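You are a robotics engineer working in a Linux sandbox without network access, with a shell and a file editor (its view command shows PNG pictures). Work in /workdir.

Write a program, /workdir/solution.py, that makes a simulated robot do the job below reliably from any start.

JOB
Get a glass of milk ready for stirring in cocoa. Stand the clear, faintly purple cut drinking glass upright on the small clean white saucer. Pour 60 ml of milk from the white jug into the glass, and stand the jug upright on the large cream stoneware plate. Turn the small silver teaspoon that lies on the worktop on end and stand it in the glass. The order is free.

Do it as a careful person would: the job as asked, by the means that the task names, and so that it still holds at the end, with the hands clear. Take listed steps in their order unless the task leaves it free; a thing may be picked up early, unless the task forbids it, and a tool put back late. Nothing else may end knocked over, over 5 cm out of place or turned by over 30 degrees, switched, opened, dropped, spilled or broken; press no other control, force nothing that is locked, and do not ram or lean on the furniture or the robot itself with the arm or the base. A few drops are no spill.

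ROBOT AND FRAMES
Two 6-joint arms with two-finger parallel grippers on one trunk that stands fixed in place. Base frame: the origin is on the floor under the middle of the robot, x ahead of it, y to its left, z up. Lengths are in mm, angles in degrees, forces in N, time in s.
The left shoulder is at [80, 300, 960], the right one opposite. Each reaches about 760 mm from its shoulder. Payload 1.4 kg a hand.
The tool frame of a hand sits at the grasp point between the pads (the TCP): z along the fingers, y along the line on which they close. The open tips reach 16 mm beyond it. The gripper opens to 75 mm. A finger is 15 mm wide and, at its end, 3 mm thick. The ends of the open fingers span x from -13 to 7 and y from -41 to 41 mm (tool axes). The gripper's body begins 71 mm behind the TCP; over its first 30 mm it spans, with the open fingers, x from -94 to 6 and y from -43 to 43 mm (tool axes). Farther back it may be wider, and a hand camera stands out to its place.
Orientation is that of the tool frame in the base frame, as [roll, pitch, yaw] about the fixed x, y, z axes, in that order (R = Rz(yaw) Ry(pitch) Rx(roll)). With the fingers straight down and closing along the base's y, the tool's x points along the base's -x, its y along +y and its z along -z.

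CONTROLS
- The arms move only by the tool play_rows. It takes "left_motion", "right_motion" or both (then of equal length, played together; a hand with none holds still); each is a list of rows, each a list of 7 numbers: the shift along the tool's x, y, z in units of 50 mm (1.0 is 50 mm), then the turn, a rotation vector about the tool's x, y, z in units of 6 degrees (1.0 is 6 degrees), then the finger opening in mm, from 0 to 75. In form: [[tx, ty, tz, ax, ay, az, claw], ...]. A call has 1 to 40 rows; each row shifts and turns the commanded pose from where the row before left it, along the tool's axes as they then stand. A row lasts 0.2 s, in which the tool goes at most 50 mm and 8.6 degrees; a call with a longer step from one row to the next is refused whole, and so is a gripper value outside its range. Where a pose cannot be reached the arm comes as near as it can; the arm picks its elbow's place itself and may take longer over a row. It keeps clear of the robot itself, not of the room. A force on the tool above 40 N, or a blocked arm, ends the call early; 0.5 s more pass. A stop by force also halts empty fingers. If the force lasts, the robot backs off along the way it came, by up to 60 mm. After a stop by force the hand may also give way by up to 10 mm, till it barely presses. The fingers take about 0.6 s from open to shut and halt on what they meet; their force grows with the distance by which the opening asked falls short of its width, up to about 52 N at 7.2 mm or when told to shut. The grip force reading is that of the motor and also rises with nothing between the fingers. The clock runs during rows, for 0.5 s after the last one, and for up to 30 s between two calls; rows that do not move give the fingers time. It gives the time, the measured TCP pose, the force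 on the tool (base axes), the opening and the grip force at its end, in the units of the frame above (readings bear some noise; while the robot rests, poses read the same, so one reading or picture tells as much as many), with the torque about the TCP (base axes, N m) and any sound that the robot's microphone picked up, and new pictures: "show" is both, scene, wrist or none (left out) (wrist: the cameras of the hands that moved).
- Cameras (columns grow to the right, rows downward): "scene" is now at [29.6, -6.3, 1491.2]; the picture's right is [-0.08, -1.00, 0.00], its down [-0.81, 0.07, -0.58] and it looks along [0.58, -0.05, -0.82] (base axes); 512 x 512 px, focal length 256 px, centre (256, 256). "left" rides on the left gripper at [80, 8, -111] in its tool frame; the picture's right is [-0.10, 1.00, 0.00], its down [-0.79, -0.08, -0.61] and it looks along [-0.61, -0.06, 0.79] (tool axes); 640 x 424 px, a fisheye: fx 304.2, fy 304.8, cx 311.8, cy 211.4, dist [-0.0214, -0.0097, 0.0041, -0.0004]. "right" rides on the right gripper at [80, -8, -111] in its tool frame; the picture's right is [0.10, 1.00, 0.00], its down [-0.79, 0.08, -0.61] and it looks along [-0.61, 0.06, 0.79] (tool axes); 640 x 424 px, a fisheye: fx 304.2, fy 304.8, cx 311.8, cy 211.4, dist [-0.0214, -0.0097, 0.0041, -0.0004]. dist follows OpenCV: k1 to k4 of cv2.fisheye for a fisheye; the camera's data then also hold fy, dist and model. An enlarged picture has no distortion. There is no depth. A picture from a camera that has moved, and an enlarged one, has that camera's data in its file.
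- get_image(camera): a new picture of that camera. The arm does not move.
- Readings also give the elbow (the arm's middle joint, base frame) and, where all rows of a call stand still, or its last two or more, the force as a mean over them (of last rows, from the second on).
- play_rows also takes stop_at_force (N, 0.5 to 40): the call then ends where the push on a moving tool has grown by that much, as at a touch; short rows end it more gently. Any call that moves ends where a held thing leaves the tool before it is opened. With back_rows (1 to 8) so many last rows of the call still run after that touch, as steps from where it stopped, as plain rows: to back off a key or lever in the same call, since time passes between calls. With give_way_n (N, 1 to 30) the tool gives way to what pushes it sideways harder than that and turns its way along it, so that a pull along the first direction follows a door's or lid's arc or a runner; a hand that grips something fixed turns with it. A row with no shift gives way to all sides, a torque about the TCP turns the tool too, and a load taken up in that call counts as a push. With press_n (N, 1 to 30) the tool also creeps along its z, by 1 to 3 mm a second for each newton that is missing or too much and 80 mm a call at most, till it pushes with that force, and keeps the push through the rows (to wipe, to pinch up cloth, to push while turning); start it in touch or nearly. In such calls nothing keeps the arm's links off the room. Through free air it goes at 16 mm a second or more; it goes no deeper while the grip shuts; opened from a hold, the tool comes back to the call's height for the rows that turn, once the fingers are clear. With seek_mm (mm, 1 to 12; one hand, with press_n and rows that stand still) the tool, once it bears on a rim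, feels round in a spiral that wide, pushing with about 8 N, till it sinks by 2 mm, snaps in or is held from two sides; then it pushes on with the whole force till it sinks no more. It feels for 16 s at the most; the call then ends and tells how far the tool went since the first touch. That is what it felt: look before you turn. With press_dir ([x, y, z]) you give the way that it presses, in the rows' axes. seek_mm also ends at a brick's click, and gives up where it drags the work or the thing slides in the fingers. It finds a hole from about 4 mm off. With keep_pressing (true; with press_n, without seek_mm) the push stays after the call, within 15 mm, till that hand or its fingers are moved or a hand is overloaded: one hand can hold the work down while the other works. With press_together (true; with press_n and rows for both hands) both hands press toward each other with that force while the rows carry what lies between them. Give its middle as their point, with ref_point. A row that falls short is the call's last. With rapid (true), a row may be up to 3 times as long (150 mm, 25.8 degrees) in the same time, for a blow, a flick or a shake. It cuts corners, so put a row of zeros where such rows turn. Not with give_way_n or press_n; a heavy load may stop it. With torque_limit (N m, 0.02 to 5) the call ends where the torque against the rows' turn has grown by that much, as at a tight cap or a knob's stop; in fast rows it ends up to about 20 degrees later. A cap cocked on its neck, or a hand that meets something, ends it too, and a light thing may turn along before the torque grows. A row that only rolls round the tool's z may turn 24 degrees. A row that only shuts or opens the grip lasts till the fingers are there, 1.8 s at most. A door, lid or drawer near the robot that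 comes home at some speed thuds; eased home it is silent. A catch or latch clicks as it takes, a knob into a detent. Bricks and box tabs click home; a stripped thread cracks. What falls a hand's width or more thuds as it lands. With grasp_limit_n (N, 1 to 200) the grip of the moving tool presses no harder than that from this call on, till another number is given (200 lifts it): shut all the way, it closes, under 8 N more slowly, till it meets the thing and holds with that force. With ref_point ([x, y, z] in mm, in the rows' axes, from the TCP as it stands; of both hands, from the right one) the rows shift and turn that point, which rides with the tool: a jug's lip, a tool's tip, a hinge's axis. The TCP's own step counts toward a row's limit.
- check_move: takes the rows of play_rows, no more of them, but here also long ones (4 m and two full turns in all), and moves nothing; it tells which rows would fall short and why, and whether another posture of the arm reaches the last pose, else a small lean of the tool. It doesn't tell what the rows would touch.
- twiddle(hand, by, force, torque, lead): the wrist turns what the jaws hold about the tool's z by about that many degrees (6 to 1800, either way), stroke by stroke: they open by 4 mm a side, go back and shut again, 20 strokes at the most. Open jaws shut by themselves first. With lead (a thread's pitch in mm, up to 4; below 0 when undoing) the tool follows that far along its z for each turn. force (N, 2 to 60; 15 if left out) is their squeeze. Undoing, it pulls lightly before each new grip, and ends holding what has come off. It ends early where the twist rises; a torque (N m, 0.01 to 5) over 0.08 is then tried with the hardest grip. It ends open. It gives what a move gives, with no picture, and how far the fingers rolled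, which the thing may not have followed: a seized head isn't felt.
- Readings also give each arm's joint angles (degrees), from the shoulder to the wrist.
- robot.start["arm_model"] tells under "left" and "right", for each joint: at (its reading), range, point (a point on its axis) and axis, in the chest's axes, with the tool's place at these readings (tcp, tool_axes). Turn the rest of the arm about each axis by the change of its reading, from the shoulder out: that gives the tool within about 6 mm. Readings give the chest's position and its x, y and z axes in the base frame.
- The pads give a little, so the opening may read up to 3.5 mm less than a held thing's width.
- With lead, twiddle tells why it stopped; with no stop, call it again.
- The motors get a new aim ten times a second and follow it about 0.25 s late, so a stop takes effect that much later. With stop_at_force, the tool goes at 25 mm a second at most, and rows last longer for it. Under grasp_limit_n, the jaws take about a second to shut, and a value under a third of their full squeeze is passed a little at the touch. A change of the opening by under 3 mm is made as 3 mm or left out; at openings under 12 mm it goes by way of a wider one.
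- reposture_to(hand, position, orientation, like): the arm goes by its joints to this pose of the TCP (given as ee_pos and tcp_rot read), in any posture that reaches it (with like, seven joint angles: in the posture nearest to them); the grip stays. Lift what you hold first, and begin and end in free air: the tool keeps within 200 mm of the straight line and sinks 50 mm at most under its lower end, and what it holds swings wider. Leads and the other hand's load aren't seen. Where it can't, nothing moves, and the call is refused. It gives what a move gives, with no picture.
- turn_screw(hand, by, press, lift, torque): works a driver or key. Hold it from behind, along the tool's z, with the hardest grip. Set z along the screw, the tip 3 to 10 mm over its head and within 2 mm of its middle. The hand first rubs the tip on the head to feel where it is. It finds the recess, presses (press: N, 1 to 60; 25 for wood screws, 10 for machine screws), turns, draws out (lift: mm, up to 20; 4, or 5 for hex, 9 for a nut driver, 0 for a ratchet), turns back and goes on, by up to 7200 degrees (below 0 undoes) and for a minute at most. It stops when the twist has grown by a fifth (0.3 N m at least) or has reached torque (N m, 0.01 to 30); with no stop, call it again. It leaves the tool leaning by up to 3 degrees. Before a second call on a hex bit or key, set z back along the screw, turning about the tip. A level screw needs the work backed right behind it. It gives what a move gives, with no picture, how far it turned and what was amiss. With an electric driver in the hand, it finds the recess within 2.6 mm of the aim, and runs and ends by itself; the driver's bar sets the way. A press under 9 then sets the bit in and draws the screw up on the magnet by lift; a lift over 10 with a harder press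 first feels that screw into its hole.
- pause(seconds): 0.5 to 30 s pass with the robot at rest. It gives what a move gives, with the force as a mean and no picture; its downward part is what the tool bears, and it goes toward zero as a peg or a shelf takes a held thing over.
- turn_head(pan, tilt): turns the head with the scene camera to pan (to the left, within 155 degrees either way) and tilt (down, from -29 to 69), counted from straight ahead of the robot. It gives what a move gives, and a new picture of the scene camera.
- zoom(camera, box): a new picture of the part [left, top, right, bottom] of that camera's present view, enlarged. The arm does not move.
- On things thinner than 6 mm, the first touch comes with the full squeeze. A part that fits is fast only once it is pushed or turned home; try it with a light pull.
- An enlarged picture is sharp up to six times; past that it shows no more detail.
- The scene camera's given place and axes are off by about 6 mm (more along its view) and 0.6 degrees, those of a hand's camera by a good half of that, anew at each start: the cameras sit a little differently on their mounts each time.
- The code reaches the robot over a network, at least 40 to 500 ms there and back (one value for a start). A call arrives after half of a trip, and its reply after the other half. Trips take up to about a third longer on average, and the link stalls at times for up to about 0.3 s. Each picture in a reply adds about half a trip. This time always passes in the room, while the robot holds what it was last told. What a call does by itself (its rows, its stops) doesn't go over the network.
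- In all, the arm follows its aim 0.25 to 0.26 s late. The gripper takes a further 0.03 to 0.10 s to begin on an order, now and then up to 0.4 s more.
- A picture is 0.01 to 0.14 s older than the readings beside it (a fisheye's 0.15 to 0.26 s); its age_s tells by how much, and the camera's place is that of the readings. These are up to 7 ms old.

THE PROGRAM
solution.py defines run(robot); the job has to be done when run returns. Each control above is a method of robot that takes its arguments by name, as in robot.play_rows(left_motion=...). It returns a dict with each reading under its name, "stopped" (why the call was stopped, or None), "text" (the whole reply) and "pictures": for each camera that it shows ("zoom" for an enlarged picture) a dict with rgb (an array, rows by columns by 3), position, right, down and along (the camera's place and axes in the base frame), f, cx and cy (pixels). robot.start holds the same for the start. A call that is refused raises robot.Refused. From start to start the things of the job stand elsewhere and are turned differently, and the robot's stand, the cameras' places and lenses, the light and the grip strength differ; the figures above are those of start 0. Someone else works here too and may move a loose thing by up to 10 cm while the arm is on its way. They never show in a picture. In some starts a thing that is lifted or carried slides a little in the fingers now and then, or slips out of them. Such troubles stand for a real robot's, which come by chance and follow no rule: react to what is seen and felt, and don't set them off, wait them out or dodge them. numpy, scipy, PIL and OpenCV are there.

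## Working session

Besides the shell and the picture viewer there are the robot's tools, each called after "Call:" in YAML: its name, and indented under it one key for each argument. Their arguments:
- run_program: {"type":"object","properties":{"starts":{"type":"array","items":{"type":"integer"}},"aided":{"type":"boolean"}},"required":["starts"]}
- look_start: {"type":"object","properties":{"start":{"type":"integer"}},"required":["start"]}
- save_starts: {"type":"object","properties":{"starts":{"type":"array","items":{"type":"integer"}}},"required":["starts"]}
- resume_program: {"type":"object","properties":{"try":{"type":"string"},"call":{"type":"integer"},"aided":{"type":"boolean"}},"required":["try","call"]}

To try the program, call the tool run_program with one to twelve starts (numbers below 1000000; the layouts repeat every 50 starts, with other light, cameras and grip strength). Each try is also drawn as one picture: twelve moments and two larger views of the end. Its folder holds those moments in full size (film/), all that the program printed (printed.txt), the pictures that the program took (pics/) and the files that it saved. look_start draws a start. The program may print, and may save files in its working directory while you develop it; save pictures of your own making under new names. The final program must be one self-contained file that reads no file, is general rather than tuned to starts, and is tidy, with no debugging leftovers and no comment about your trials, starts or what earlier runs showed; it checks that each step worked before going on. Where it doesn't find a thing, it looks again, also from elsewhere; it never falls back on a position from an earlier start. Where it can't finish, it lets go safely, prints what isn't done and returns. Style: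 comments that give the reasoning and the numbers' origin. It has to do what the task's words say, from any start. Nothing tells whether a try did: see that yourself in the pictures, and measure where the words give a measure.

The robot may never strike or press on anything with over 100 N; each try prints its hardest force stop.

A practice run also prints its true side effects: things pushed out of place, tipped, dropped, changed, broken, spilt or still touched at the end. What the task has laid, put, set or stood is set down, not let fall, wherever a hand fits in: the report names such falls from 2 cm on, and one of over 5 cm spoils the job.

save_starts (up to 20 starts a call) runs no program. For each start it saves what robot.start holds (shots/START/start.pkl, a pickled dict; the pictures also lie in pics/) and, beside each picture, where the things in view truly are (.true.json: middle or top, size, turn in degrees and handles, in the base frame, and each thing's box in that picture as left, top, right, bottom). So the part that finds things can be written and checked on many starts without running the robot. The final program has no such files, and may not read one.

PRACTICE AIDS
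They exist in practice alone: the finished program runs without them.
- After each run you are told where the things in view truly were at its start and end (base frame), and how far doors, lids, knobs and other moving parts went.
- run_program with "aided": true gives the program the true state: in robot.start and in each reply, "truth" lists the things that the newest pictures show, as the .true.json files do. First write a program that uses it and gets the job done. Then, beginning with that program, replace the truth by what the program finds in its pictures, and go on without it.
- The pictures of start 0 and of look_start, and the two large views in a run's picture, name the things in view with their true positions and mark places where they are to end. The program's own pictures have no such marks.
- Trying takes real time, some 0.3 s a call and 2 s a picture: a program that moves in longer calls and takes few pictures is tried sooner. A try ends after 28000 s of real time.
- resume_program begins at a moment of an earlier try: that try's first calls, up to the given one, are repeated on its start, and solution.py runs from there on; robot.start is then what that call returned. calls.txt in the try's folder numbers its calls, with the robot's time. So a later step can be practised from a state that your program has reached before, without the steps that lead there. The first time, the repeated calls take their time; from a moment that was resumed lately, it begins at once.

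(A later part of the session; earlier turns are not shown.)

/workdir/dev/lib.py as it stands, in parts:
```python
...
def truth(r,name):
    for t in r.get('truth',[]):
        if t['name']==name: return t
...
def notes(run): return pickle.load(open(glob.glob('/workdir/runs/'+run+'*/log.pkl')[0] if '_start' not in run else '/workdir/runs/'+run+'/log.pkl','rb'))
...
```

```bash
cd /workdir; grep -E "^[0-9]+ t" runs/026_start11/notes.txt | sed -n '/^105 /,$p' | cut -c1-110; cd dev; python - <<'EOF'
from lib import *
L,N=notes('026_start11')
for i in (75,76,77,78,79,101,106,107,108,109,110):
    n,k,r=L[i]; t=r['text']; print(i,n,[ (a,len(b)) for a,b in k.items() if 'motion' in a],r['left_ee_pos'],r['left_joint angles'],r['right_ee_pos'],[l[:260] for l in t.split('\n') if not l.startswith(('left_','right_','t:','chest','head'))][:3])
L,N=notes('026_start9')
for i,kind,a,k in N:
    if kind=='TROUBLE' and ('follow' in a[0] or 'blocked' in a[0]):
        n,k,r=L[i]; t=r['text']; print(i,n,[ (a,len(b)) for a,b in k.items() if 'motion' in a],r['left_ee_pos'],r['right_joint angles'],r['right_ee_pos'],r['right_contact_force'],[l[:260] for l in t.split('\n') if not l.startswith(('left_','right_','t:','chest','head'))][:3])
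EOF
grep -E "^[0-9]+ t" ../runs/026_start9/notes.txt | grep -vE "find|confirm|wall" | sed -n '/^2[0-9][0-9] /p' | cut -c1-100 | head -60
```

```text
105 t213 off right 14 0.9
106 t216 off right 18 2.6
107 t217 TEXT t: 217.0
107 t217 off left 745 67.4
108 t218 TEXT t: 217.8
108 t218 off left 745 67.3
109 t219 TEXT t: 218.7
109 t219 off left 745 67.3
110 t220 TEXT t: 219.6
110 t220 off left 745 67.3
111 t221 TEXT t: 220.6
111 t221 off left 745 67.3
111 t221 end real 1070 cpu 51
75 play_rows [('left_motion', 30)] [283.3, -162.7, 954.7] [77.8, 27.7, 0.0, 95.9, 7.9, 144.4, 34.4] [328.8, -473.9, 1120.4] ["left joints allow a turn about the tool's z of: [150.0, -80.0]"]
76 play_rows [('left_motion', 1)] [284.0, -162.6, 952.0] [77.7, 28.1, 0.0, 95.8, 7.8, 144.4, 34.4] [328.8, -473.9, 1120.4] ["left joints allow a turn about the tool's z of: [150.0, -80.0]"]
77 play_rows [('left_motion', 1)] [284.3, -161.5, 950.1] [77.8, 28.4, 0.0, 95.8, 7.8, 145.1, 34.8] [328.8, -473.9, 1120.4] ["left joints allow a turn about the tool's z of: [150.0, -80.0]"]
78 play_rows [('left_motion', 1)] [285.7, -162.4, 950.6] [77.7, 28.5, 0.0, 95.6, 7.8, 145.0, 34.7] [328.8, -473.9, 1120.4] ["left joints allow a turn about the tool's z of: [150.0, -80.0]"]
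79 play_rows [('right_motion', 16)] [285.8, -162.5, 950.7] [77.7, 28.5, 0.0, 95.5, 7.8, 145.0, 34.7] [522.2, -138.4, 1049.5] ['right hand out of reach, approached as far as the arm can: row 15 (row 15: the arm would meet the other arm; short by 7.0 mm and 1.0 degrees)', "right joints allow a turn about the tool's z of: [60.0, 0.0]"]
101 play_rows [('right_motion', 1)] [285.8, -163.4, 951.3] [77.7, 28.6, 0.0, 95.4, 7.7, 145.0, 34.7] [591.7, -184.8, 1046.4] ['right hand out of reach, approached as far as the arm can: row 1 (row 1: the arm would meet the other arm; short by 6.0 mm and 1.0 degrees)', "right joints allow a turn about the tool's z of: [70.0, 0.0]"]
106 play_rows [('right_motion', 10)] [285.9, -163.5, 951.2] [77.7, 28.6, 0.0, 95.4, 7.7, 145.0, 34.7] [523.4, -145.9, 1035.8] ["right joints allow a turn about the tool's z of: [60.0, 0.0]"]
107 play_rows [('left_motion', 30)] [290.7, -161.6, 951.2] [77.1, 28.6, 0.0, 95.4, 7.5, 144.7, 34.0] [523.5, -145.9, 1036.4] ['left hand out of reach, approached as far as the arm can: row 1 (row 1: the arm would meet the other arm; short by 29.0 mm and 2.0 degrees)', "left joints allow a turn about the tool's z of: [0.0, -80.0]"]
108 play_rows [('left_motion', 30)] [290.7, -161.5, 951.2] [77.1, 28.6, 0.0, 95.4, 7.5, 144.7, 34.0] [523.5, -145.9, 1036.5] ['left hand out of reach, approached as far as the arm can: row 1 (row 1: the arm would meet the other arm; short by 40.0 mm and 2.0 degrees)', "left joints allow a turn about the tool's z of: [0.0, -80.0]"]
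109 play_rows [('left_motion', 30)] [290.8, -161.5, 951.1] [77.1, 28.6, 0.0, 95.4, 7.5, 144.7, 34.0] [523.5, -145.8, 1036.6] ['left hand out of reach, approached as far as the arm can: row 1 (row 1: the arm would meet the other arm; short by 41.0 mm and 2.0 degrees)', "left joints allow a turn about the tool's z of: [0.0, -80.0]"]
110 play_rows [('left_motion', 30)] [290.8, -161.4, 951.1] [77.1, 28.6, 0.0, 95.4, 7.5, 144.7, 34.0] [523.5, -145.8, 1036.7] ['left hand out of reach, approached as far as the arm can: row 1 (row 1: the arm would meet the other arm; short by 38.0 mm and 2.0 degrees)', "left joints allow a turn about the tool's z of: [0.0, -80.0]"]
206 t403 at grip jug right [1.9 0.9 1.6] 0.4 w 74.8
207 t405 gripped 63.0 76.0
209 t407 leg 61.6 [ 2.2  1.2 -1.8]
209 t407 TROUBLE the jug has slid in the fingers
209 t407 == recover
211 t410 at set jug right [1.9 0.7 2.4] 0.4 w 61.6
220 t423 == pour jug right 0.0 [ 478. -176.  925.]
230 t445 at grip jug right [-0.9  0.2 -0.3] 0.3 w 74.5
231 t446 gripped 64.1 74.0
233 t449 leg 64.1 [ 0.6 -0.1 -1.5]
234 t450 leg 64.1 [-0.9  0.2 -3. ]
235 t453 off right 19 4.1
235 t453 leg 61.0 [ 9.2 -1.8 16.3]
236 t454 off right 18 3.9
236 t454 TROUBLE the jug has slid in the fingers
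236 t454 == recover
237 t456 leg 61.0 [-3.7  1.  -7.1]
238 t457 leg 61.0 [-2.7  0.8 -7.1]
239 t459 leg 61.0 [-2.8  0.4 -2. ]
243 t464 off right 31 5.7
244 t465 off right 34 6.4
245 t468 off right 26 4.0
245 t468 leg 61.0 [ -8.2   0.9 -24.5]
246 t468 off right 26 4.6
247 t470 off right 26 4.1
247 t470 leg 60.8 [ -5.7  -1.  -25.1]
248 t470 off right 26 5.2
249 t471 off right 25 5.1
250 t472 off right 12 2.5
252 t476 off right 30 5.5
253 t477 off right 33 6.5
254 t479 off right 29 6.4
255 t480 off right 33 8.1
256 t482 STOP stopped in row 6 (right hand): the arm was blocked; the commanded pose is now the meas
265 t496 == pour jug right 0.0 [ 477. -176.  925.]
275 t519 at grip jug right [-1.6 -0.8 -0.2] 0.3 w 74.8
276 t521 gripped 63.6 76.0
278 t523 leg 63.6 [ 1.7 -0.8 -3.5]
279 t525 leg 63.6 [ 1.  -1.3 -1.9]
280 t527 leg 63.6 [ 0.1 -0.6 -2.3]
281 t528 leg 63.6 [-0.1 -0.4  1.5]
284 t528 milk 0.0
290 t539 milk 0.0
293 t544 milk 0.0
296 t548 milk 0.0
299 t553 milk 0.0
```

```bash
cd /workdir/dev; python - <<'EOF'
from lib import *
L,N=notes('026_start9')
for i in range(231,259):
    n,k,r=L[i]; t=truth(r,'milk jug')
    print(i,n[:5],[len(b) for a,b in k.items() if 'motion' in a],r['right_ee_pos'],r['right_tcp_rot'],r['right_contact_force'],r['right_torque'],r['right_grip_width'],t and (t['centre'],t['tilt'],t['foot_top_z']))
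print([ (i,a[0],a[2][:3,3].round()) for i,kind,a,k in N if kind=='find' and i in (220,265)])
EOF
ls ../runs/026_start9/film
```

```text
231 play_ [2] [518.3, -320.4, 987.9] [-178.9, 51.9, -176.2] [-3.4, -0.8, 0.3] [0.01, -0.04, 0.07] 64.1 ([509.0, -334.0, 958.0], 0, [908.0, 1008.0])
00_0s.png
01_33s.png
02_75s.png
03_111s.png
04_151s.png
05_193s.png
06_245s.png
07_304s.png
08_392s.png
09_486s.png
10_604s.png
11_754s.pngTraceback (most recent call last):
  File "<stdin>", line 5, in <module>
KeyError: 'right_ee_pos'
```

```bash
cd /workdir; wc -l src/*.py; cat src/a_head.py src/b_robot.py
```

```text
   178 src/a_head.py
   262 src/b_robot.py
   159 src/c_calibrate.py
   228 src/d_things.py
   153 src/e_room.py
   400 src/f_plan.py
    35 src/g_milk.py
   533 src/h_job.py
  1948 total
"""Get a glass of milk ready for stirring in cocoa.

Lengths are in mm, angles in degrees, poses 4 x 4 matrices in the base frame.
"""
import collections
import contextlib
import itertools
import math

import cv2
import numpy as np
from scipy.spatial.distance import cdist
from scipy.spatial.transform import Rotation

TOP = 900.0                                 # height of the worktop
UP = np.array([0.0, 0.0, 1.0])
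SIDE = {"left": 1.0, "right": -1.0}


class Trouble(Exception):
    """A step did not go as planned; the job looks again and starts that step anew."""


# ------------------------------------------------------------------------------------------------
# Geometry
# ------------------------------------------------------------------------------------------------

def cos_sin(angle):
    return math.cos(math.radians(angle)), math.sin(math.radians(angle))


def rx(angle):
    c, s = cos_sin(angle)
    return np.array([[1, 0, 0], [0, c, -s], [0, s, c]])


def ry(angle):
    c, s = cos_sin(angle)
    return np.array([[c, 0, s], [0, 1, 0], [-s, 0, c]])


def rz(angle):
    c, s = cos_sin(angle)
    return np.array([[c, -s, 0], [s, c, 0], [0, 0, 1]])


def turn(vector):
    return Rotation.from_rotvec(vector, degrees=True).as_matrix()


def turn_vector(rotation):
    return Rotation.from_matrix(rotation).as_rotvec(degrees=True)


def pose(rotation, place):
    matrix = np.eye(4)
    matrix[:3, :3] = rotation
    matrix[:3, 3] = place
    return matrix


def inverse(matrix):
    return pose(matrix[:3, :3].T, -matrix[:3, :3].T @ matrix[:3, 3])


def moved(matrix, shift):
    return pose(matrix[:3, :3], matrix[:3, 3] + shift)


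def apply(matrix, points):
    return np.asarray(points, float) @ matrix[:3, :3].T + matrix[:3, 3]


def level(azimuth):
    """The level unit vector at this azimuth."""
    return np.array([*cos_sin(azimuth), 0.0])


def azimuth_of(vector):
    return math.degrees(math.atan2(vector[1], vector[0]))


def wrap(angle):
    return (angle + 180) % 360 - 180


def unit(vectors):
    return vectors / np.maximum(np.linalg.norm(vectors, axis=-1, keepdims=True), 1e-9)


def apart(a, b):
    """Distance between two places as seen from above."""
    return math.hypot(a[0] - b[0], a[1] - b[1])


def gap(a, b):
    """Shift and turn between two poses."""
    trace = np.sum(a[:3, :3] * b[:3, :3])
    return (np.linalg.norm(a[:3, 3] - b[:3, 3]),
            math.degrees(math.acos(min(1.0, max(-1.0, (trace - 1) / 2)))))


def straight(start, end, mm=20.0, degrees=5.0):
    """Poses on the straight way from start (left out) to end, at most so far apart."""
    shift, angle = gap(start, end)
    count = max(1, math.ceil(max(shift / mm, angle / degrees)))
    vector = turn_vector(start[:3, :3].T @ end[:3, :3])
    return [pose(start[:3, :3] @ turn(vector * s), start[:3, 3] + (end[:3, 3] - start[:3, 3]) * s)
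            for s in np.arange(1, count + 1) / count]


# ------------------------------------------------------------------------------------------------
# The arm as a mechanism
# ------------------------------------------------------------------------------------------------
# Joints: base yaw, shoulder, elbow, wrist pitch, wrist yaw, roll. Lengths and ranges are those of
# robot.start["arm_model"]; the elbow's range stops short of the straight arm, at 14 degrees.

UPPER_ARM, FOREARM, FOREARM_RISE, WRIST, HAND, HAND_DROP = 264.0, 245.0, 60.0, 74.0, 166.3, 44.0
LOWEST = np.array([-148.0, -88, 18, -88, -88, -118])
HIGHEST = np.array([148.0, 118, 175, 88, 88, 118])
FINGERS_AHEAD = np.array([[0.0, 0, 1], [0, 1, 0], [-1, 0, 0]])     # level, the camera below them
MASSES = np.array([1.2, 1.0, 0.45, 0.4, 0.55])                      # kg, links from the upper arm on


def aim(azimuth, pitch, roll=0.0):
    """Orientation of fingers that point toward azimuth, by pitch below the level."""
    return rz(azimuth) @ ry(pitch) @ rx(roll) @ FINGERS_AHEAD


def chain(base, q):
    """A point on each joint's axis, these axes, and the tool's pose."""
    yawed = rz(q[0])
    shoulder = base + 20 * yawed[:, 0]
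    elbow = shoulder + yawed @ ry(q[1]) @ [0, 0, UPPER_ARM]
    wrist = elbow + yawed @ ry(q[1] + q[2] - 90) @ [FOREARM, 0, FOREARM_RISE]
    pitched = yawed @ ry(q[1] + q[2] + q[3] - 90)
    palm = wrist + WRIST * pitched[:, 0]
    rolled = pitched @ rz(q[4]) @ rx(q[5])
    return (np.array([base, shoulder, elbow, wrist, palm, palm]),
            np.array([UP, yawed[:, 1], yawed[:, 1], yawed[:, 1], pitched[:, 2], rolled[:, 0]]),
            pose(rolled @ FINGERS_AHEAD, palm + rolled @ [HAND, 0, -HAND_DROP]))


def tool_at(base, q):
    return chain(base, q)[2]


def joints_for(base, tool):
    """The joint angles, elbow up, for tool poses; beyond the arm's length, those of the straight arm."""
    palm = tool[..., :3, :] @ [-HAND_DROP, 0, -HAND, 1] - base
    yaw = np.arctan2(palm[..., 1], palm[..., 0])
    # The tool's three axes in the arm's plane: outward (real part), sideways (imaginary part), and up.
    flat = (tool[..., 0, :3] + 1j * tool[..., 1, :3]) * np.exp(-1j * yaw)[..., None]
    rise = tool[..., 2, :3]
    pitch = np.arctan2(-rise[..., 2], flat[..., 2].real)
    out = np.hypot(palm[..., 0], palm[..., 1]) - 20 - WRIST * np.cos(pitch)
    up = palm[..., 2] + WRIST * np.sin(pitch)
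    lower = math.hypot(FOREARM, FOREARM_RISE)
    span = np.clip(np.hypot(out, up), 50, UPPER_ARM + lower - 1e-3)
    shoulder = np.arctan2(out, up) - np.arccos((UPPER_ARM ** 2 + span ** 2 - lower ** 2) / (2 * UPPER_ARM * span))
    elbow = (np.arccos((span ** 2 - UPPER_ARM ** 2 - lower ** 2) / (2 * UPPER_ARM * lower))
             + math.atan2(FOREARM_RISE, FOREARM))
    normal = flat.real * np.sin(pitch)[..., None] + rise * np.cos(pitch)[..., None]
    return wrap(np.degrees(np.stack([yaw, shoulder, elbow, pitch - shoulder - elbow + np.pi / 2,
                                     np.arcsin(np.clip(flat[..., 2].imag, -1, 1)),
                                     np.arctan2(normal[..., 1], -normal[..., 0])], -1)))


def gravity_torques(q, load_at):
    """Joint torques (N m) from the arm's own weight, and from 1 N at load_at (tool frame)."""
    points, axes, tool = chain(np.zeros(3), q)
    middles = np.array([(points[1] + points[2]) / 2, (points[2] + points[3]) / 2, points[4],
                        points[4] + 40 * tool[:3, 2], points[4] + 80 * tool[:3, 2],
                        apply(tool, load_at)])
    levers = (middles[None] - points[:, None]) / 1000
    per_newton = levers[..., 0] * axes[:, None, 1] - levers[..., 1] * axes[:, None, 0]
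    borne = np.arange(1, 6)[None] >= np.arange(6)[:, None]
    return (per_newton[:, :5] * borne) @ (9.81 * MASSES), per_newton[:, 5]


# ------------------------------------------------------------------------------------------------
# Cameras
# ------------------------------------------------------------------------------------------------

def camera_pose(picture):
    left, _, right = np.linalg.svd(np.array([picture[k] for k in ("right", "down", "along")]).T)
    return pose(left @ right, picture["position"])


def gripper_hulls(opening):
    """Corners (tool frame) of the gripper's body and fingers, a little oversize."""
    hulls = [np.array(list(itertools.product((-94, 7), (-46, 46), (-64, -108))), float)]
    for side in (1, -1):
        corners = [(x, y, 19) for x in (-8, 6) for y in (-2, 5)]
        corners += [(x, y, z) for x in (-20, 7) for y, z in ((27, -40), (30, -66), (-10, -66))]
        corners += [(x, y, z) for x, z in ((-19, 0), (-64, -66)) for y in (-2, 6)]      # the fin
        hulls.append((np.array(corners) + [0, opening / 2, 0]) * [1, side, 1])
    return hulls


class View:
    """A picture, the true pose of its camera, and which of its pixels show the room."""

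    def __init__(self, picture, camera):
        self.rgb = picture["rgb"]
        self.camera = camera
        self.eye = camera[:3, 3]
        self.focal = np.array([picture["f"], picture.get("fy", picture["f"])])
        self.centre = np.array([picture["cx"], picture["cy"]]) - 0.5    # pixel middles are whole
        self.fisheye = picture.get("dist") if picture.get("model") == "fisheye" else None
        self.size = np.array(self.rgb.shape[1::-1])
        self.clear = np.ones(self.rgb.shape[:2], np.uint8)
        if self.fisheye is not None:        # the lens's image circle ends 60 degrees off its axis
            rows, columns = np.indices(self.clear.shape)
            self.clear[np.hypot(columns - self.centre[0], rows - self.centre[1]) > self.focal[0]] = 0

    def pixels(self, points):
        """Where points of the room lie in the picture."""
        local = (points - self.eye) @ self.camera[:3, :3]
        if self.fisheye is None:
            flat = local[..., :2] / np.maximum(local[..., 2:], 1e-3)
        else:
            radius = np.maximum(np.hypot(local[..., 0], local[..., 1]), 1e-9)
            angle = np.minimum(np.arctan2(radius, local[..., 2]), 1.5)
            bent = angle * np.polyval([*self.fisheye[::-1], 1.0], angle * angle)
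            flat = local[..., :2] * (bent / radius)[..., None]
        return np.clip(flat * self.focal + self.centre, -9999, 9999)

    def hide(self, points):
        """Leave out what lies behind the convex hull of these points."""
        cv2.fillConvexPoly(self.clear, cv2.convexHull(np.round(self.pixels(points)).astype(np.int32)), 0)


def sample(image, pixels):
    """The image's values between pixels, for any array of pixel places; 0 outside it."""
    flat = pixels.reshape(-1, 2).astype(np.float32)
    padded = np.pad(flat, ((0, 1024 - len(flat) % 1024), (0, 0))).reshape(-1, 1024, 2)
    values = cv2.remap(image, padded, None, cv2.INTER_LINEAR)
    return values.reshape(-1, *image.shape[2:])[:len(flat)].reshape(pixels.shape[:-1] + image.shape[2:])


# ------------------------------------------------------------------------------------------------
# Moving soft arms accurately
# ------------------------------------------------------------------------------------------------
# Measured on these arms: the motors yield by COMPLIANCE, stick within FRICTION of their aim, and the
# links beyond the encoders bend by about BEND. Commands lead the wanted pose by these amounts.

COMPLIANCE = np.degrees(1 / np.array([80.0, 80, 80, 10, 10, 10]))      # degrees per N m
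FRICTION = np.array([0.2, 0.45, 0.5, 0.4, 0.35, 0.3])                   # degrees
BEND = np.array([0.0, 0.06, 0.06, 0.12, 0.87, 0.0])                     # degrees per N m
OPEN = 75.0


def read_pose(reply, hand):
    return pose(Rotation.from_euler("xyz", reply[hand + "_tcp_rot"], degrees=True).as_matrix(),
                reply[hand + "_ee_pos"])


class Arm:
    """What is known of one arm. All poses but 'command' are true ones, not the motors' readings."""

    def __init__(self, hand, reply):
        self.hand = hand
        self.read_base = np.array([60.0, 300.0 * SIDE[hand], 960.0])
        self.base = self.read_base          # the next four come from the calibration
        self.offset = np.zeros(6)           # true minus read joint angles
        self.bend = BEND
        self.mount = np.eye(4)              # the hand camera's true pose in its given one
        self.load, self.load_at = 0.0, np.zeros(3)      # N, and where it hangs in the tool frame
        self.opening = OPEN
        self.restart(reply)

    def restart(self, reply):
        """Take the present pose as the commanded one, as it about is after a stop."""
        self.command = read_pose(reply, self.hand)
        self.goal = self.tool(reply)
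        self.trim = np.zeros(6)             # what settling has added to the joints' commands
        self.heading = np.zeros(6)          # the way that each joint last turned, -1 to 1

    def misreading(self, q):
        """True minus read joint angles in this posture."""
        own, per_newton = gravity_torques(q, self.load_at)
        return self.offset + self.bend * (own + self.load * per_newton)

    def joints(self, reply):
        q = joints_for(self.read_base, read_pose(reply, self.hand))
        return q + self.misreading(q)

    def tool(self, reply):
        return tool_at(self.base, self.joints(reply))

    def camera(self, reply, picture):
        given = inverse(read_pose(reply, self.hand)) @ camera_pose(picture)
        return self.tool(reply) @ given @ self.mount

    def leeway(self, tools):
        """Degrees that the tightest joint has left at these tool poses; negative out of reach."""
        q = joints_for(self.base, np.asarray(tools)) - self.offset
        return np.minimum(q - LOWEST, HIGHEST - q).min(-1)

    def by_joints(self, start, end, mm=35.0, degrees=7.0):
        """Poses on the way on which all joints turn evenly from start (left out) to end."""
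        first, last = joints_for(self.base, start), joints_for(self.base, end)
        count = 4
        while True:
            way = [tool_at(self.base, first + (last - first) * k / count) for k in range(count + 1)]
            excess = (np.max([gap(a, b) for a, b in zip(way, way[1:])], axis=0) / [mm, degrees]).max()
            if excess <= 1:
                return way[1:]
            count = math.ceil(count * excess)

    def command_for(self, goal):
        """The pose to command so that the tool goes on from its last goal to this one."""
        q, last = joints_for(self.base, goal), joints_for(self.base, self.goal)
        self.goal = goal
        self.heading = np.clip(self.heading + (q - last) / 0.3, -1, 1)
        self.trim = self.trim * math.exp(-np.abs(q - last).max() / 25)      # it holds only nearby
        sag = COMPLIANCE * self.load * gravity_torques(q, self.load_at)[1]
        return tool_at(self.read_base, q - self.misreading(q) - sag + FRICTION * self.heading + self.trim)

    def rows(self, way):
        """Rows for play_rows that lead the tool through these poses."""
        rows = []
        for goal in way:
            for step in straight(self.command, self.command_for(goal), 48, 8.4):    # a row's limits
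                change = inverse(self.command) @ step
                rows.append([*(change[:3, 3] / 50), *(turn_vector(change[:3, :3]) / 6), self.opening])
                self.command = step
        return [[float(value) for value in row] for row in rows]


class Body:
    """The robot: moves in true poses, and pictures with true camera poses."""

    def __init__(self, robot):
        self.robot = robot
        self.reply = robot.start
        self.arms = {hand: Arm(hand, robot.start) for hand in SIDE}
        self.head_error = np.eye(4)         # the scene camera's true pose in its given one
        self.head_picture = robot.start["pictures"]["scene"]

    def tool(self, hand):
        return self.arms[hand].tool(self.reply)

    def width(self, hand):
        return self.reply[hand + "_grip_width"]

    def play(self, ways, **options):
        """Lead one hand or both through their lists of poses."""
        rows = {hand: self.arms[hand].rows(way) for hand, way in ways.items()}
        length = max(map(len, rows.values()))
        for hand, own in rows.items():
            own += [[0.0] * 6 + [float(self.arms[hand].opening)]] * (length - len(own))
        for first in range(0, length, 40):
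            self.reply = self.robot.play_rows(
                **{hand + "_motion": own[first:first + 40] for hand, own in rows.items()}, **options)
            if self.reply["stopped"]:
                for hand in ways:
                    self.arms[hand].restart(self.reply)
                raise Trouble("the move was stopped: " + self.reply["stopped"])
        # An arm that cannot follow says nothing, and takes the next rows from where it has got to.
        # Sag and friction alone leave it well within these bounds.
        for hand in ways:
            arm = self.arms[hand]
            shift, angle = gap(self.tool(hand), arm.goal)
            if shift > 12 or angle > 3: NOTE('off', hand, '%.0f %.1f' % (shift, angle))
            if shift > 32 or angle > 7:
                arm.command = arm.command_for(self.tool(hand))
                raise Trouble(f"the {hand} arm has not followed")

    def settle(self, hand, within=1.2, rounds=3):
        """Take out what friction and load leave between the tool and its goal."""
        arm = self.arms[hand]
        for _ in range(rounds):
            if gap(self.tool(hand), arm.goal)[0] < within:
                break
            arm.trim = arm.trim + 0.7 * (joints_for(arm.base, arm.goal) - arm.joints(self.reply))
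            self.play({hand: [arm.goal]})

    def resync(self, hand):
        """Rows are relative, so set the commanded pose outright. For a hand in free air."""
        arm = self.arms[hand]
        command = arm.command_for(arm.goal)
        angles = Rotation.from_matrix(command[:3, :3]).as_euler("xyz", degrees=True)
        try:
            self.reply = self.robot.reposture_to(hand=hand, position=command[:3, 3].tolist(),
                                                 orientation=angles.tolist(),
                                                 like=list(self.reply[hand + "_joint angles"]))
            arm.command = command
        except self.robot.Refused:          # nothing has moved; settling takes out what drift there is
            pass

    def hand_picture(self, hand):
        return self.robot.get_image(camera=hand)["pictures"][hand]

    def hand_view(self, hand, picture=None):
        picture = picture or self.hand_picture(hand)
        view = View(picture, self.arms[hand].camera(self.reply, picture))
        for hull in gripper_hulls(self.width(hand)):
            view.hide(apply(self.tool(hand), hull))
        return view

    def head_view(self, corners, focal):
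        """The part of the scene camera's view that holds these points, joined from enlargements."""
        whole = self.head_picture
        camera = camera_pose(whole) @ self.head_error
        pixels = View(whole, camera).pixels(np.asarray(corners, float))
        side = int(512 * whole["f"] / focal)
        low, high = np.clip(pixels.min(0), 0, 512).astype(int), np.clip(pixels.max(0), 0, 512).astype(int)
        extent = np.maximum(high - low, side)
        low = np.clip((low + high - extent) // 2, 0, 512 - extent)
        scale = 512 / side
        joined = {"f": whole["f"] * scale, "cx": (whole["cx"] - low[0]) * scale,
                  "cy": (whole["cy"] - low[1]) * scale,
                  "rgb": np.zeros((*(extent[::-1] * scale).astype(int), 3), np.uint8)}
        counts = np.ceil((extent - 2) / (side - 2)).astype(int)
        for left, top in itertools.product(*(np.linspace(low[k], low[k] + extent[k] - side, counts[k])
                                             .astype(int).tolist() for k in (0, 1))):
            part = self.robot.zoom(camera="scene", box=[left, top, left + side, top + side])
            part = part["pictures"]["zoom"]
            ratio = joined["f"] / part["f"]
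            place = np.array([[ratio, 0, joined["cx"] - 0.5 - ratio * (part["cx"] - 0.5)],
                              [0, ratio, joined["cy"] - 0.5 - ratio * (part["cy"] - 0.5)]])
            cv2.warpAffine(part["rgb"], place, joined["rgb"].shape[1::-1], joined["rgb"],
                           cv2.INTER_CUBIC, cv2.BORDER_TRANSPARENT)
        view = View(joined, camera)
        view.clear[~view.rgb.any(2)] = 0
        for hand in SIDE:
            self.hide_arm(view, hand)
        return view

    def hide_arm(self, view, hand):
        arm = self.arms[hand]
        joints, _, tool = chain(arm.base, arm.joints(self.reply))
        box = np.array(list(itertools.product((-1, 1), repeat=3)))
        for a, b in zip(joints[1:5], [*joints[2:5], apply(tool, [-44, 0, -120])]):
            view.hide(np.concatenate([a + 36 * box, b + 36 * box]))
        view.hide(apply(tool, np.concatenate([[80, 0, -111] + 20 * box, [0, 0, -135] + 12 * box])))
        for hull in gripper_hulls(self.width(hand)):
            view.hide(apply(tool, hull))
```

```bash
cd /workdir; cat src/f_plan.py
```

```text
# ------------------------------------------------------------------------------------------------
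# Planning
# ------------------------------------------------------------------------------------------------
# A grip is the tool's pose in the thing's frame. Choices come as (cost, choice); a cost of 1 is
# about one mild drawback. The fingers slope down, so that the camera under them clears the worktop.

def backed(tool, distance):
    return moved(tool, -distance * tool[:3, 2])


def with_fingertips(grips):
    """The flat grips also 7 mm shorter, for what stands at the very end of the arm's reach."""
    return grips + [(cost + 2, backed(grip, 7)) for cost, grip in grips if grip[2, 2] > -0.4]


# The glass is taken 20 mm under its rim, where it is narrowest and hangs steady.
GLASS_GRIPS = with_fingertips([(abs(pitch - 35) / 12, pose(aim(azimuth, pitch), [0, 0, 90]))
                               for pitch in (35, 27, 43, 20, 50, 12) for azimuth in range(0, 360, 12)])


def jug_grip(azimuth, pitch):
    """The jug is taken by its neck: its thin handle would pivot between the fingers."""
    return pose(aim(azimuth, pitch), [0, 0, 87])


# From behind, the fingers pass over the handle or, the flatter they are, on both sides of it.
JUG_GRIPS = with_fingertips([(abs(pitch - 38) / 12 + (azimuth > 90) / 2, jug_grip(azimuth, pitch))
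                             for pitch, spread in ((38, 44), (46, 44), (29, 33), (20, 22), (12, 22))
                             for azimuth in (*range(-spread, spread + 1, 11), *range(128, 233, 13))])
# For pouring, the fingers pass just over the handle and reach down to the shoulder. Each then bears
# on both shoulder and rim, 35 mm apart, so the tipped jug cannot swing between the pads.
POURING_GRIP = pose(aim(-38, 40), [0, 0, 74])
SKEW = -15.0        # the jug tips a little to the side of its spout, which suits the wrist's range


def spoon_grip(along, azimuth, tilt, lean):
    """A pinch from above whose fingertips, 16 mm beyond the TCP, just rest on the worktop."""
    rotation = rx(lean) @ aim(azimuth, 90 + tilt)
    return pose(rotation, [along, 0, 0] - (18 + 0.1 * abs(tilt)) * rotation[:, 2])


# Pinched 20 to 30 mm from its end, the spoon reaches the glass's floor with the fingers above the rim.
# There it lies so low that both fingertips have to be on the worktop: they may tilt along it, not lean.
STANDING_GRIPS = [(tilt / 20, spoon_grip(-98 + 0.4 * tilt, 180, tilt, 0)) for tilt in (0, 12, 22, 32)]
SHIFTING_GRIPS = [(abs(tilt) / 15 + abs(lean) / 10, spoon_grip(-50, azimuth, tilt, lean))
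                  for azimuth in (0, 180) for tilt in (0, 15, -15, 30, -30, 42, -42)
                  for lean in (0, 12, -12, 24, -24)]

GRIPS = {"glass": GLASS_GRIPS, "jug": JUG_GRIPS}
DISH_FOR = {"glass": "saucer", "jug": "plate"}
EASY_GRIP = 4.4             # a dearer pouring grip is worth turning the jug for
FURTHER_MOVE = 7.0          # the cost of taking a thing up once more

Handling = collections.namedtuple("Handling", "approach opening squeeze widths weight balance")
# The length of the straight approach, the opening for it, the grip's force, the widths that it may
# then read, the weight at the start (N), and where that acts in the thing's frame.
HANDLING = {"glass": Handling(110, OPEN, 30, (62, 73), 2.5, (0, 0, 45)),
            "jug": Handling(110, OPEN, 200, (53, 69), 3.5, (0, 0, 40)),
            "spoon": Handling(50, 32, 200, (2, 14), 0.2, (-35, 0, 7))}
SPOON_ABOVE = 122.0         # its tip then hangs 20 mm over the rim
MOST_TILT = 95.0            # the jug is then all but empty

Move = collections.namedtuple("Move", "cost hand name grip target")
Pouring = collections.namedtuple("Pouring", "cost azimuth watch")


def stops_before(name, grip):
    """Where the hand stops to look on its way to a grip. The spoon shows whole from over its middle."""
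    stop = backed(grip, HANDLING[name].approach)
    if name == "spoon":
        return [moved(stop, [-50 - apply(grip, [0, 0, 18])[0], 0, 0])]
    return [stop, backed(grip, 65)]


def any_yaw(place):
    return [pose(rz(yaw), place) for yaw in range(0, 360, 12)]


def count_like(frame, others):
    """How many of the others lie within 20 mm and 20 degrees."""
    return sum(apart(frame[:3, 3], other[:3, 3]) < 20 and max(gap(frame, other)) < 20 for other in others)


def cheapest(choices):
    choices = [choice for choice in choices if choice and choice[0] < math.inf]
    return min(choices, key=lambda choice: choice[0], default=None)


def tipped_jug(glass, azimuth, tilt):
    """The jug's frame when it is tipped toward azimuth over the glass at this place.

    The lip comes to 10 mm before the glass's middle while the jug tips to 40 degrees, when even a
    well filled one does not run yet. Its height keeps the belly and the lower finger 10 mm off the rim.
    """
    lip = (glass - np.interp(tilt, [0, 40], [80, 10]) * level(azimuth)
           + np.interp(tilt, [0, 25, 40, 55, 75], [125, 155, 155, 140, 130]) * UP)
    rotation = rz(azimuth) @ ry(tilt) @ rz(SKEW)
    return pose(rotation, lip - rotation @ JUG_LIP)


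class Planner:
    """Chooses hands, grips, places and ways. It moves nothing."""

    def __init__(self, arms, room):
        self.arms, self.room = arms, room
        self.failed = []                    # tool poses of grips that came to nothing
        self.unusable = []                  # frames from which the jug or the spoon had to be moved on

    def reach_cost(self, hand, poses, needed=3):
        """For a list of poses, or many: nothing while all joints stay 20 degrees inside their ranges.

        Under 10 degrees there is little room left to correct the hand's place and to bear a load.
        """
        least = self.arms[hand].leeway(poses).min(-1)
        return np.where(least < needed, math.inf, np.interp(least, [-5, 3, 6, 10, 20], [24, 6, 3, 0.8, 0]))

    def stance_cost(self, hand, poses, opening, obstacles):
        """The same, and dearer with anything within 25 mm of the hand; endless within 7."""
        cost = self.reach_cost(hand, poses)
        reached = cost < math.inf
        if reached.any():
            discs = discs_at(np.asarray(poses)[reached], hand_parts(opening)).reshape(reached.sum(), -1, 4)
            for margin, extra in ((25, 1), (15, 2), (7, math.inf)):
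                cost[reached] += np.where(needed_lift(discs, obstacles, margin) > 0, extra, 0)
        return cost

    def grip_costs(self, hand, name, frames, grips):
        """A table: the cost of gripping a thing in each of these frames (rows) in each of these ways."""
        obstacles, handling = self.room.obstacles(name, "worktop"), HANDLING[name]
        stances = np.array([[grip, backed(grip, handling.approach), stops_before(name, grip)[-1]] for grip in grips])
        return np.array([self.stance_cost(hand, frame @ stances, handling.opening, obstacles)
                         for frame in frames]).reshape(len(frames), len(grips))

    def picks(self, name, grips):
        """The grips that can be taken now: cost, hand and grip."""
        frame, picks = self.room.things[name], []
        for hand in SIDE:
            costs = self.grip_costs(hand, name, [frame], [grip for _, grip in grips])[0]
            picks += [(cost + extra + 1.5 * count_like(frame @ grip, self.failed), hand, grip)
                      for (cost, grip), extra in zip(grips, costs) if extra < math.inf]
        return picks

    def free_way(self, hand, end, held=None):
        """The way of an empty hand, or one with these held parts, and how deep it cuts into things.

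        All joints turn evenly; where something is in between, the shoulder first swings the arm up.
        """
        arm = self.arms[hand]
        parts = hand_parts(arm.opening) if held is None else np.concatenate([hand_parts(arm.opening), held])
        obstacles = self.room.obstacles(*["spoon"] * (held is not None))
        ways = []
        for swings in ((0, 0), (0, 10), (10, 0), (12, 12), (0, 25), (25, 0), (25, 25), (45, 45)):
            stops = [tool_at(arm.base, joints_for(arm.base, tool) - [0, swing, 0, 0, 0, 0])
                     for tool, swing in zip((arm.goal, end), swings)]
            stops = [arm.goal, *(stop for stop, swing in zip(stops, swings) if swing), end]
            way = [tool for a, b in zip(stops, stops[1:]) for tool in arm.by_joints(a, b)]
            # The ends lie near things on purpose, so the margin grows from there on to 25 mm.
            places = np.array(way)[:, :3, 3]
            from_ends = cdist(places, [arm.goal[:3, 3], end[:3, 3]]).min(1)
            depth = needed_lift(discs_at(way, parts), obstacles, np.minimum(0.25 * from_ends, 25)).max()
            ways.append((depth, way))
            if depth == 0:
                break
        return cheapest(ways)

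    def carry_way(self, move, needed=3, slid=0.0):
        """Cost and tool poses for carrying a thing upright to just above its target, or None.

        It passes 14 mm over whatever is beneath, so that little harm is done should it slip, and
        round high things rather than over them. It may have slid so many mm down the fingers.
        """
        _, hand, name, grip, end = move
        start, bulk = self.room.things[name], self.room.bulk(name)
        parts = np.column_stack([bulk[:, [0, 1, 2, 4]], np.full(len(bulk), slid + 10.0 * (name == "spoon"))])
        fingers = hand_parts(HANDLING[name].widths[1])
        obstacles = self.room.obstacles(name)
        shift, angle = gap(start, end)
        ways = []
        for detour in (0, 50, -50, 100, -100, 160, -160):
            length = math.hypot(shift, 2.3 * detour)
            frames = np.array([start, *straight(start, end, 16 * max(shift, 1) / max(length, 1), 4)])
            bow = detour * np.sin(np.linspace(0, np.pi, len(frames)))
            frames[:, :3, 3] += bow[:, None] * np.cross(UP, level(azimuth_of(end[:3, 3] - start[:3, 3])))
            if frames[:, 0, 3].min() < min(start[0, 3], end[0, 3], self.room.edge + 50) - 1:
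                continue
            discs = np.concatenate([discs_at(frames, parts), discs_at(frames @ grip, fingers)], 1)
            lift = needed_lift(discs, obstacles, 14)
            lift = (lift - 12 * np.abs(np.subtract.outer(*[range(len(lift))] * 2))).max(1)      # ramps
            way = [moved(frame, UP * rise) @ grip for frame, rise in zip(frames, lift)]
            close_calls = np.maximum(needed_lift(discs, obstacles, 28) - lift, 0).mean()
            ways.append((self.reach_cost(hand, way, needed) + length / 300 + angle / 180 + lift.mean() / 20
                         + lift.max() / 40 + close_calls / 30, way))
        return cheapest(ways)

    def move(self, name, picks, targets):
        """The best way to take a thing by one of these picks to one of these frames, or None."""
        targets, moves = [target for target in targets if target[0] < math.inf], []
        for hand, own in itertools.groupby(picks, key=lambda pick: pick[1]):
            own = list(own)
            table = self.grip_costs(hand, name, [frame for _, frame in targets], [grip for *_, grip in own])
            moves += [Move(table[row, column] + targets[row][0] + own[column][0], hand, name, own[column][2],
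                           targets[row][1]) for row, column in np.argwhere(table < math.inf)]
        best = sorted(moves, key=lambda move: move.cost)[:150]
        carried = (move._replace(cost=move.cost + way[0]) for move in best if (way := self.carry_way(move)))
        return cheapest(itertools.islice(carried, 10))

    def make_usable(self, name, grips, spots, uses):
        """The first of up to three moves that leave a thing fit for use, or None.

        Spots are the frames that it can be set down in, uses the costs of using it there. A wrist
        often cannot turn it far enough in one go, so a spot is also worth the best move from it.
        """
        self.unusable.append(self.room.things[name])
        frames = [frame for _, frame in spots]
        staying = np.array([cost + 4 * count_like(frame, self.unusable) for cost, frame in spots])
        table = np.hstack([self.grip_costs(hand, name, frames, [grip for _, grip in grips]) for hand in SIDE])
        taking, worth = table + [cost for cost, _ in grips] * len(SIDE), uses
        for _ in range(2):
            leaving = (table + (staying + worth)[:, None]).min(0, initial=math.inf)
            worth = np.minimum(uses, FURTHER_MOVE + (taking + leaving).min(1))
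        targets = [(cost, frame) for cost, frame in zip(staying + worth, frames)
                   if not count_like(frame, self.unusable[-1:])]
        return self.move(name, self.picks(name, grips), targets)

    def spots(self, name, frames, roomy):
        """Cost and frame for setting a thing down: endless within 20 mm of another, nothing if roomy."""
        bulk, others = self.room.bulk(name), self.room.obstacles(name, "worktop")
        spots = []
        for frame in frames:
            places = apply(frame, bulk[:, :3])
            space = (cdist(places[:, :2], others[:, :2]) - others[:, 3] - bulk[:, 4:]).min()
            free = min(space, (places[:, 0] - bulk[:, 4]).min() - self.room.edge) >= 20
            spots.append((2 * max(0.0, 1 - space / roomy) ** 2 if free else math.inf, frame))
        return spots

    def front(self, depths, ys):
        """Places on the worktop, at these depths behind its edge."""
        return lattice(self.room.edge + np.array(depths), ys, [TOP]).reshape(-1, 3)

    def resting_place(self, move):
        """A move of the held thing to the nearest free spot; the given one, back, is worth 15 cm more."""
        here = self.room.things[move.name]
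        frames = [pose(rz(azimuth_of(here[:3, 0])), [*(here[:2, 3] + shift[:2]), TOP]) for shift in grid(120, 20)]
        costs = self.grip_costs(move.hand, move.name, frames, [move.grip])[:, 0] / 4
        spots = [(cost + extra, frame) for (cost, frame), extra in zip(self.spots(move.name, frames, 40), costs)]
        return cheapest(move._replace(cost=cost + apart(here[:3, 3], frame[:3, 3]) / 100, target=frame)
                        for cost, frame in spots + [(-1.5, move.target)])

    def dish_spots(self, name):
        """The middle of the thing's dish; on the plate's wide flat, also places nearer to the arm."""
        dish = DISH_FOR[name]
        middle = self.room.place(dish) + UP * DISHES[dish][1]
        inward = level(azimuth_of(self.arms["right"].base - middle))
        return [(off / 15, frame) for off in ((0, 25, 50) if dish == "plate" else (0,))
                for frame in any_yaw(middle + off * inward)]

    def onto_dish(self, name):
        return self.move(name, self.picks(name, GRIPS[name]), self.dish_spots(name))

    # The milk -----------------------------------------------------------------------------------

    def pouring_grip_cost(self, frame):
        return (self.grip_costs("right", "jug", [frame], [POURING_GRIP])[0, 0]
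                + 1.5 * count_like(frame @ POURING_GRIP, self.failed))

    def jug_uses(self, frames):
        """The cost of pouring from the jug in these frames, which differ in yaw alone."""
        place = frames[0][:3, 3]
        costs = np.array([self.pouring_grip_cost(frame) for frame in frames])
        costs[costs > EASY_GRIP - 1] = math.inf         # it will not stand quite as planned
        if place[2] == TOP:
            costs += [cost for cost, _ in self.spots("jug", frames, 70)]
        easiest = azimuth_of(place - self.arms["right"].base) + 10 - azimuth_of(POURING_GRIP[:3, 2])
        costs += [abs(wrap(azimuth_of(frame[:3, 0]) - easiest)) / 20 for frame in frames]
        with self.room.supposing("jug", frames[costs.argmin()]):
            works = costs.min() < math.inf and self.pour()
        return costs + (apart(place, self.room.place("plate")) / 200 if works else math.inf)

    def turn_jug(self):
        """A move toward a frame in which the jug can be taken once the glass stands ready for pouring."""
        with self.room.supposing("jug", self.room.things["plate"]):
            ready = [self.room.things["glass"]] if self.pouring(self.room.place("glass")) else self.pouring_spots()
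        # The flat worktop is the safer place to turn it on, as the plate's rim has to be crossed.
        spots = [(cost / 2 + 2, frame) for cost, frame in self.dish_spots("jug")]
        for place in self.front(range(70, 280, 35), range(-350, 116, 35)):
            spots += self.spots("jug", any_yaw(place), 50)
        spots = [spot for spot in spots if spot[0] < math.inf]
        with self.room.supposing("glass", (ready + [self.room.things["glass"]])[0]):
            uses = [self.jug_uses([frame for _, frame in alike])
                    for _, alike in itertools.groupby(spots, key=lambda spot: tuple(spot[1][:3, 3]))]
        return self.make_usable("jug", JUG_GRIPS, spots, np.concatenate(uses))

    def pouring(self, glass):
        """How the right hand pours into a glass at this place while the left one watches, or None."""
        obstacles = self.room.obstacles("jug", "glass", "worktop")
        radial = azimuth_of(glass - self.arms["right"].base)
        choices = []
        for azimuth in radial + np.arange(60, 121, 10):
            tools = [tipped_jug(glass, azimuth, tilt) @ POURING_GRIP for tilt in (MOST_TILT, 0, 40, 65)]
            choices.append((self.stance_cost("right", tools, 64, obstacles), azimuth, tools))
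        tipping = cheapest(choices)
        taking = self.room.things["jug"] @ POURING_GRIP
        watching = tipping and self.watch(glass, arm_balls(self.arms["right"], [taking, *tipping[2]], 64))
        return watching and Pouring(tipping[0] + watching[0], tipping[1], watching[1])

    def watch(self, glass, other_arm):
        """Cost and pose for the left camera to look at the milk's level, edge-on from its own height.

        The robot halts an arm that comes within about 20 mm of the other one; twice that is kept.
        """
        obstacles, low_ones = self.room.obstacles("glass"), self.room.obstacles("glass", "worktop")
        choices = []
        for azimuth, distance in itertools.product(range(-85, -14, 10), range(235, 341, 35)):
            eye = glass + UP * 21 - distance * level(azimuth)
            sight = np.array([[(*(glass - run * level(azimuth))[:2], glass[2] + 3, 30)
                               for run in range(40, distance, 25)]])
            tool = pose(aim(azimuth, 22), eye - aim(azimuth, 22) @ [80, 8, -111])
            balls = arm_balls(self.arms["left"], [tool], OPEN)
            space = (cdist(balls[:, :3], other_arm[:, :3]) - balls[:, 3:] - other_arm[:, 3]).min()
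            if space > 40 and not needed_lift(sight, low_ones, 0).any():
                choices.append((self.stance_cost("left", [tool], OPEN, obstacles) + max(0, 60 - space) / 10
                                + (distance - 235) / 70 + abs(azimuth + 45) / 60, tool))
        return cheapest(choices)

    def pour(self):
        """The pouring, and the move that brings the jug to its beginning; or None."""
        glass = self.room.place("glass")
        pouring = self.pouring_grip_cost(self.room.things["jug"]) < math.inf and self.pouring(glass)
        move = pouring and Move(0, "right", "jug", POURING_GRIP, tipped_jug(glass, pouring.azimuth, 0))
        return (pouring, move) if move and self.carry_way(move) else None

    def pouring_spots(self):
        """Frames on the worktop's front in which the glass stands free and can be poured into, the best first."""
        frames = [pose(np.eye(3), place) for place in self.front(range(62, 230, 22), range(-220, 250, 22))]
        spots = [(cost + pouring.cost - frame[0, 3] / 400, frame) for cost, frame in self.spots("glass", frames, 90)
                 if cost < math.inf and (pouring := self.pouring(frame[:3, 3]))]
        return [frame for _, frame in sorted(spots, key=lambda spot: spot[0])]

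    def glass_for_pouring(self):
        """A move of the glass to one of these spots, or None."""
        picks = self.picks("glass", GLASS_GRIPS)
        for frame in self.pouring_spots()[:20]:
            with self.room.supposing("glass", frame):
                works = self.pour()
            if move := works and self.move("glass", picks, [(0, each) for each in any_yaw(frame[:3, 3])]):
                return move
        return None

    # The spoon ----------------------------------------------------------------------------------

    def spoon_parts(self, grip):
        """Balls around the held spoon, in the tool frame."""
        bulk = self.room.bulk("spoon")
        return np.column_stack([apply(inverse(grip), bulk[:, :3] + 7 * UP), bulk[:, 4], bulk[:, 4]])

    def spoon_to_glass(self, picks):
        """A move that hangs the spoon in the glass, with its tip 3 mm over the floor, or None.

        Hung at a slant, it lets tilted fingers reach farther.
        """
        obstacles = self.room.obstacles("spoon", "glass")
        middle = self.room.place("glass") + UP * (GLASS_FLOOR + 3 + 62)
        moves = []
        for (cost, hand, grip), yaw, slant in itertools.product(picks, range(0, 360, 10), (0, 10)):
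            rotation = rz(yaw) @ ry(90 - slant)
            target = pose(rotation, middle - rotation @ [SPOON_EDGE[-1, 0] - 62, 0, 7])
            tool = target @ grip
            poses = [moved(tool, UP * SPOON_ABOVE), tool, moved(backed(tool, 75), UP * 20)]
            aside = abs(wrap(azimuth_of(tool[:3, 2]) - azimuth_of(middle - self.arms[hand].base)))
            if aside < 80 and tool[2, 2] < 0.05:
                moves.append(Move(cost + self.stance_cost(hand, poses, 32, obstacles) + aside / 60 + slant / 8,
                                  hand, "spoon", grip, target))
        return cheapest(moves)

    def spoon_spots(self, ys):
        """Free spots for the spoon, with its middle near the worktop's front but not at the brink."""
        frames = [pose(rz(yaw), middle + 49 * level(yaw))
                  for middle in self.front(range(50, 191, 20), ys) for yaw in range(0, 360, 10)]
        return [(cost + max(0.0, self.room.edge + 70 - apply(frame, [[0, 0, 0], [-98, 0, 0]])[:, 0].min()) / 25, frame)
                for cost, frame in self.spots("spoon", frames, 100) if cost < math.inf]

    def turn_spoon(self):
        """A move toward a frame in which a hand can take the spoon so as to stand it in the glass."""
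        spots = self.spoon_spots(range(-250, 451, 50))
        uses = np.full(len(spots), math.inf)
        for hand, (cost, grip) in itertools.product(SIDE, STANDING_GRIPS):
            if move := self.spoon_to_glass([(cost, hand, grip)]):
                pinches = self.grip_costs(hand, "spoon", [frame for _, frame in spots], [grip])[:, 0]
                uses = np.minimum(uses, move.cost + 1.5 * pinches)      # it will not lie quite as planned
        here = self.room.place("spoon")
        return self.make_usable("spoon", SHIFTING_GRIPS,
                                [(cost + apart(here, frame[:3, 3]) / 300, frame) for cost, frame in spots], uses)

    def spoon_aside(self):
        """A move that takes the spoon out of the space for pouring, to the left; None if it is there."""
        if "spoon" not in self.room.things or apply(self.room.things["spoon"], [-49, 0, 0])[1] > 270:
            return None
        return self.move("spoon", self.picks("spoon", SHIFTING_GRIPS), self.spoon_spots(range(300, 501, 50)))
```

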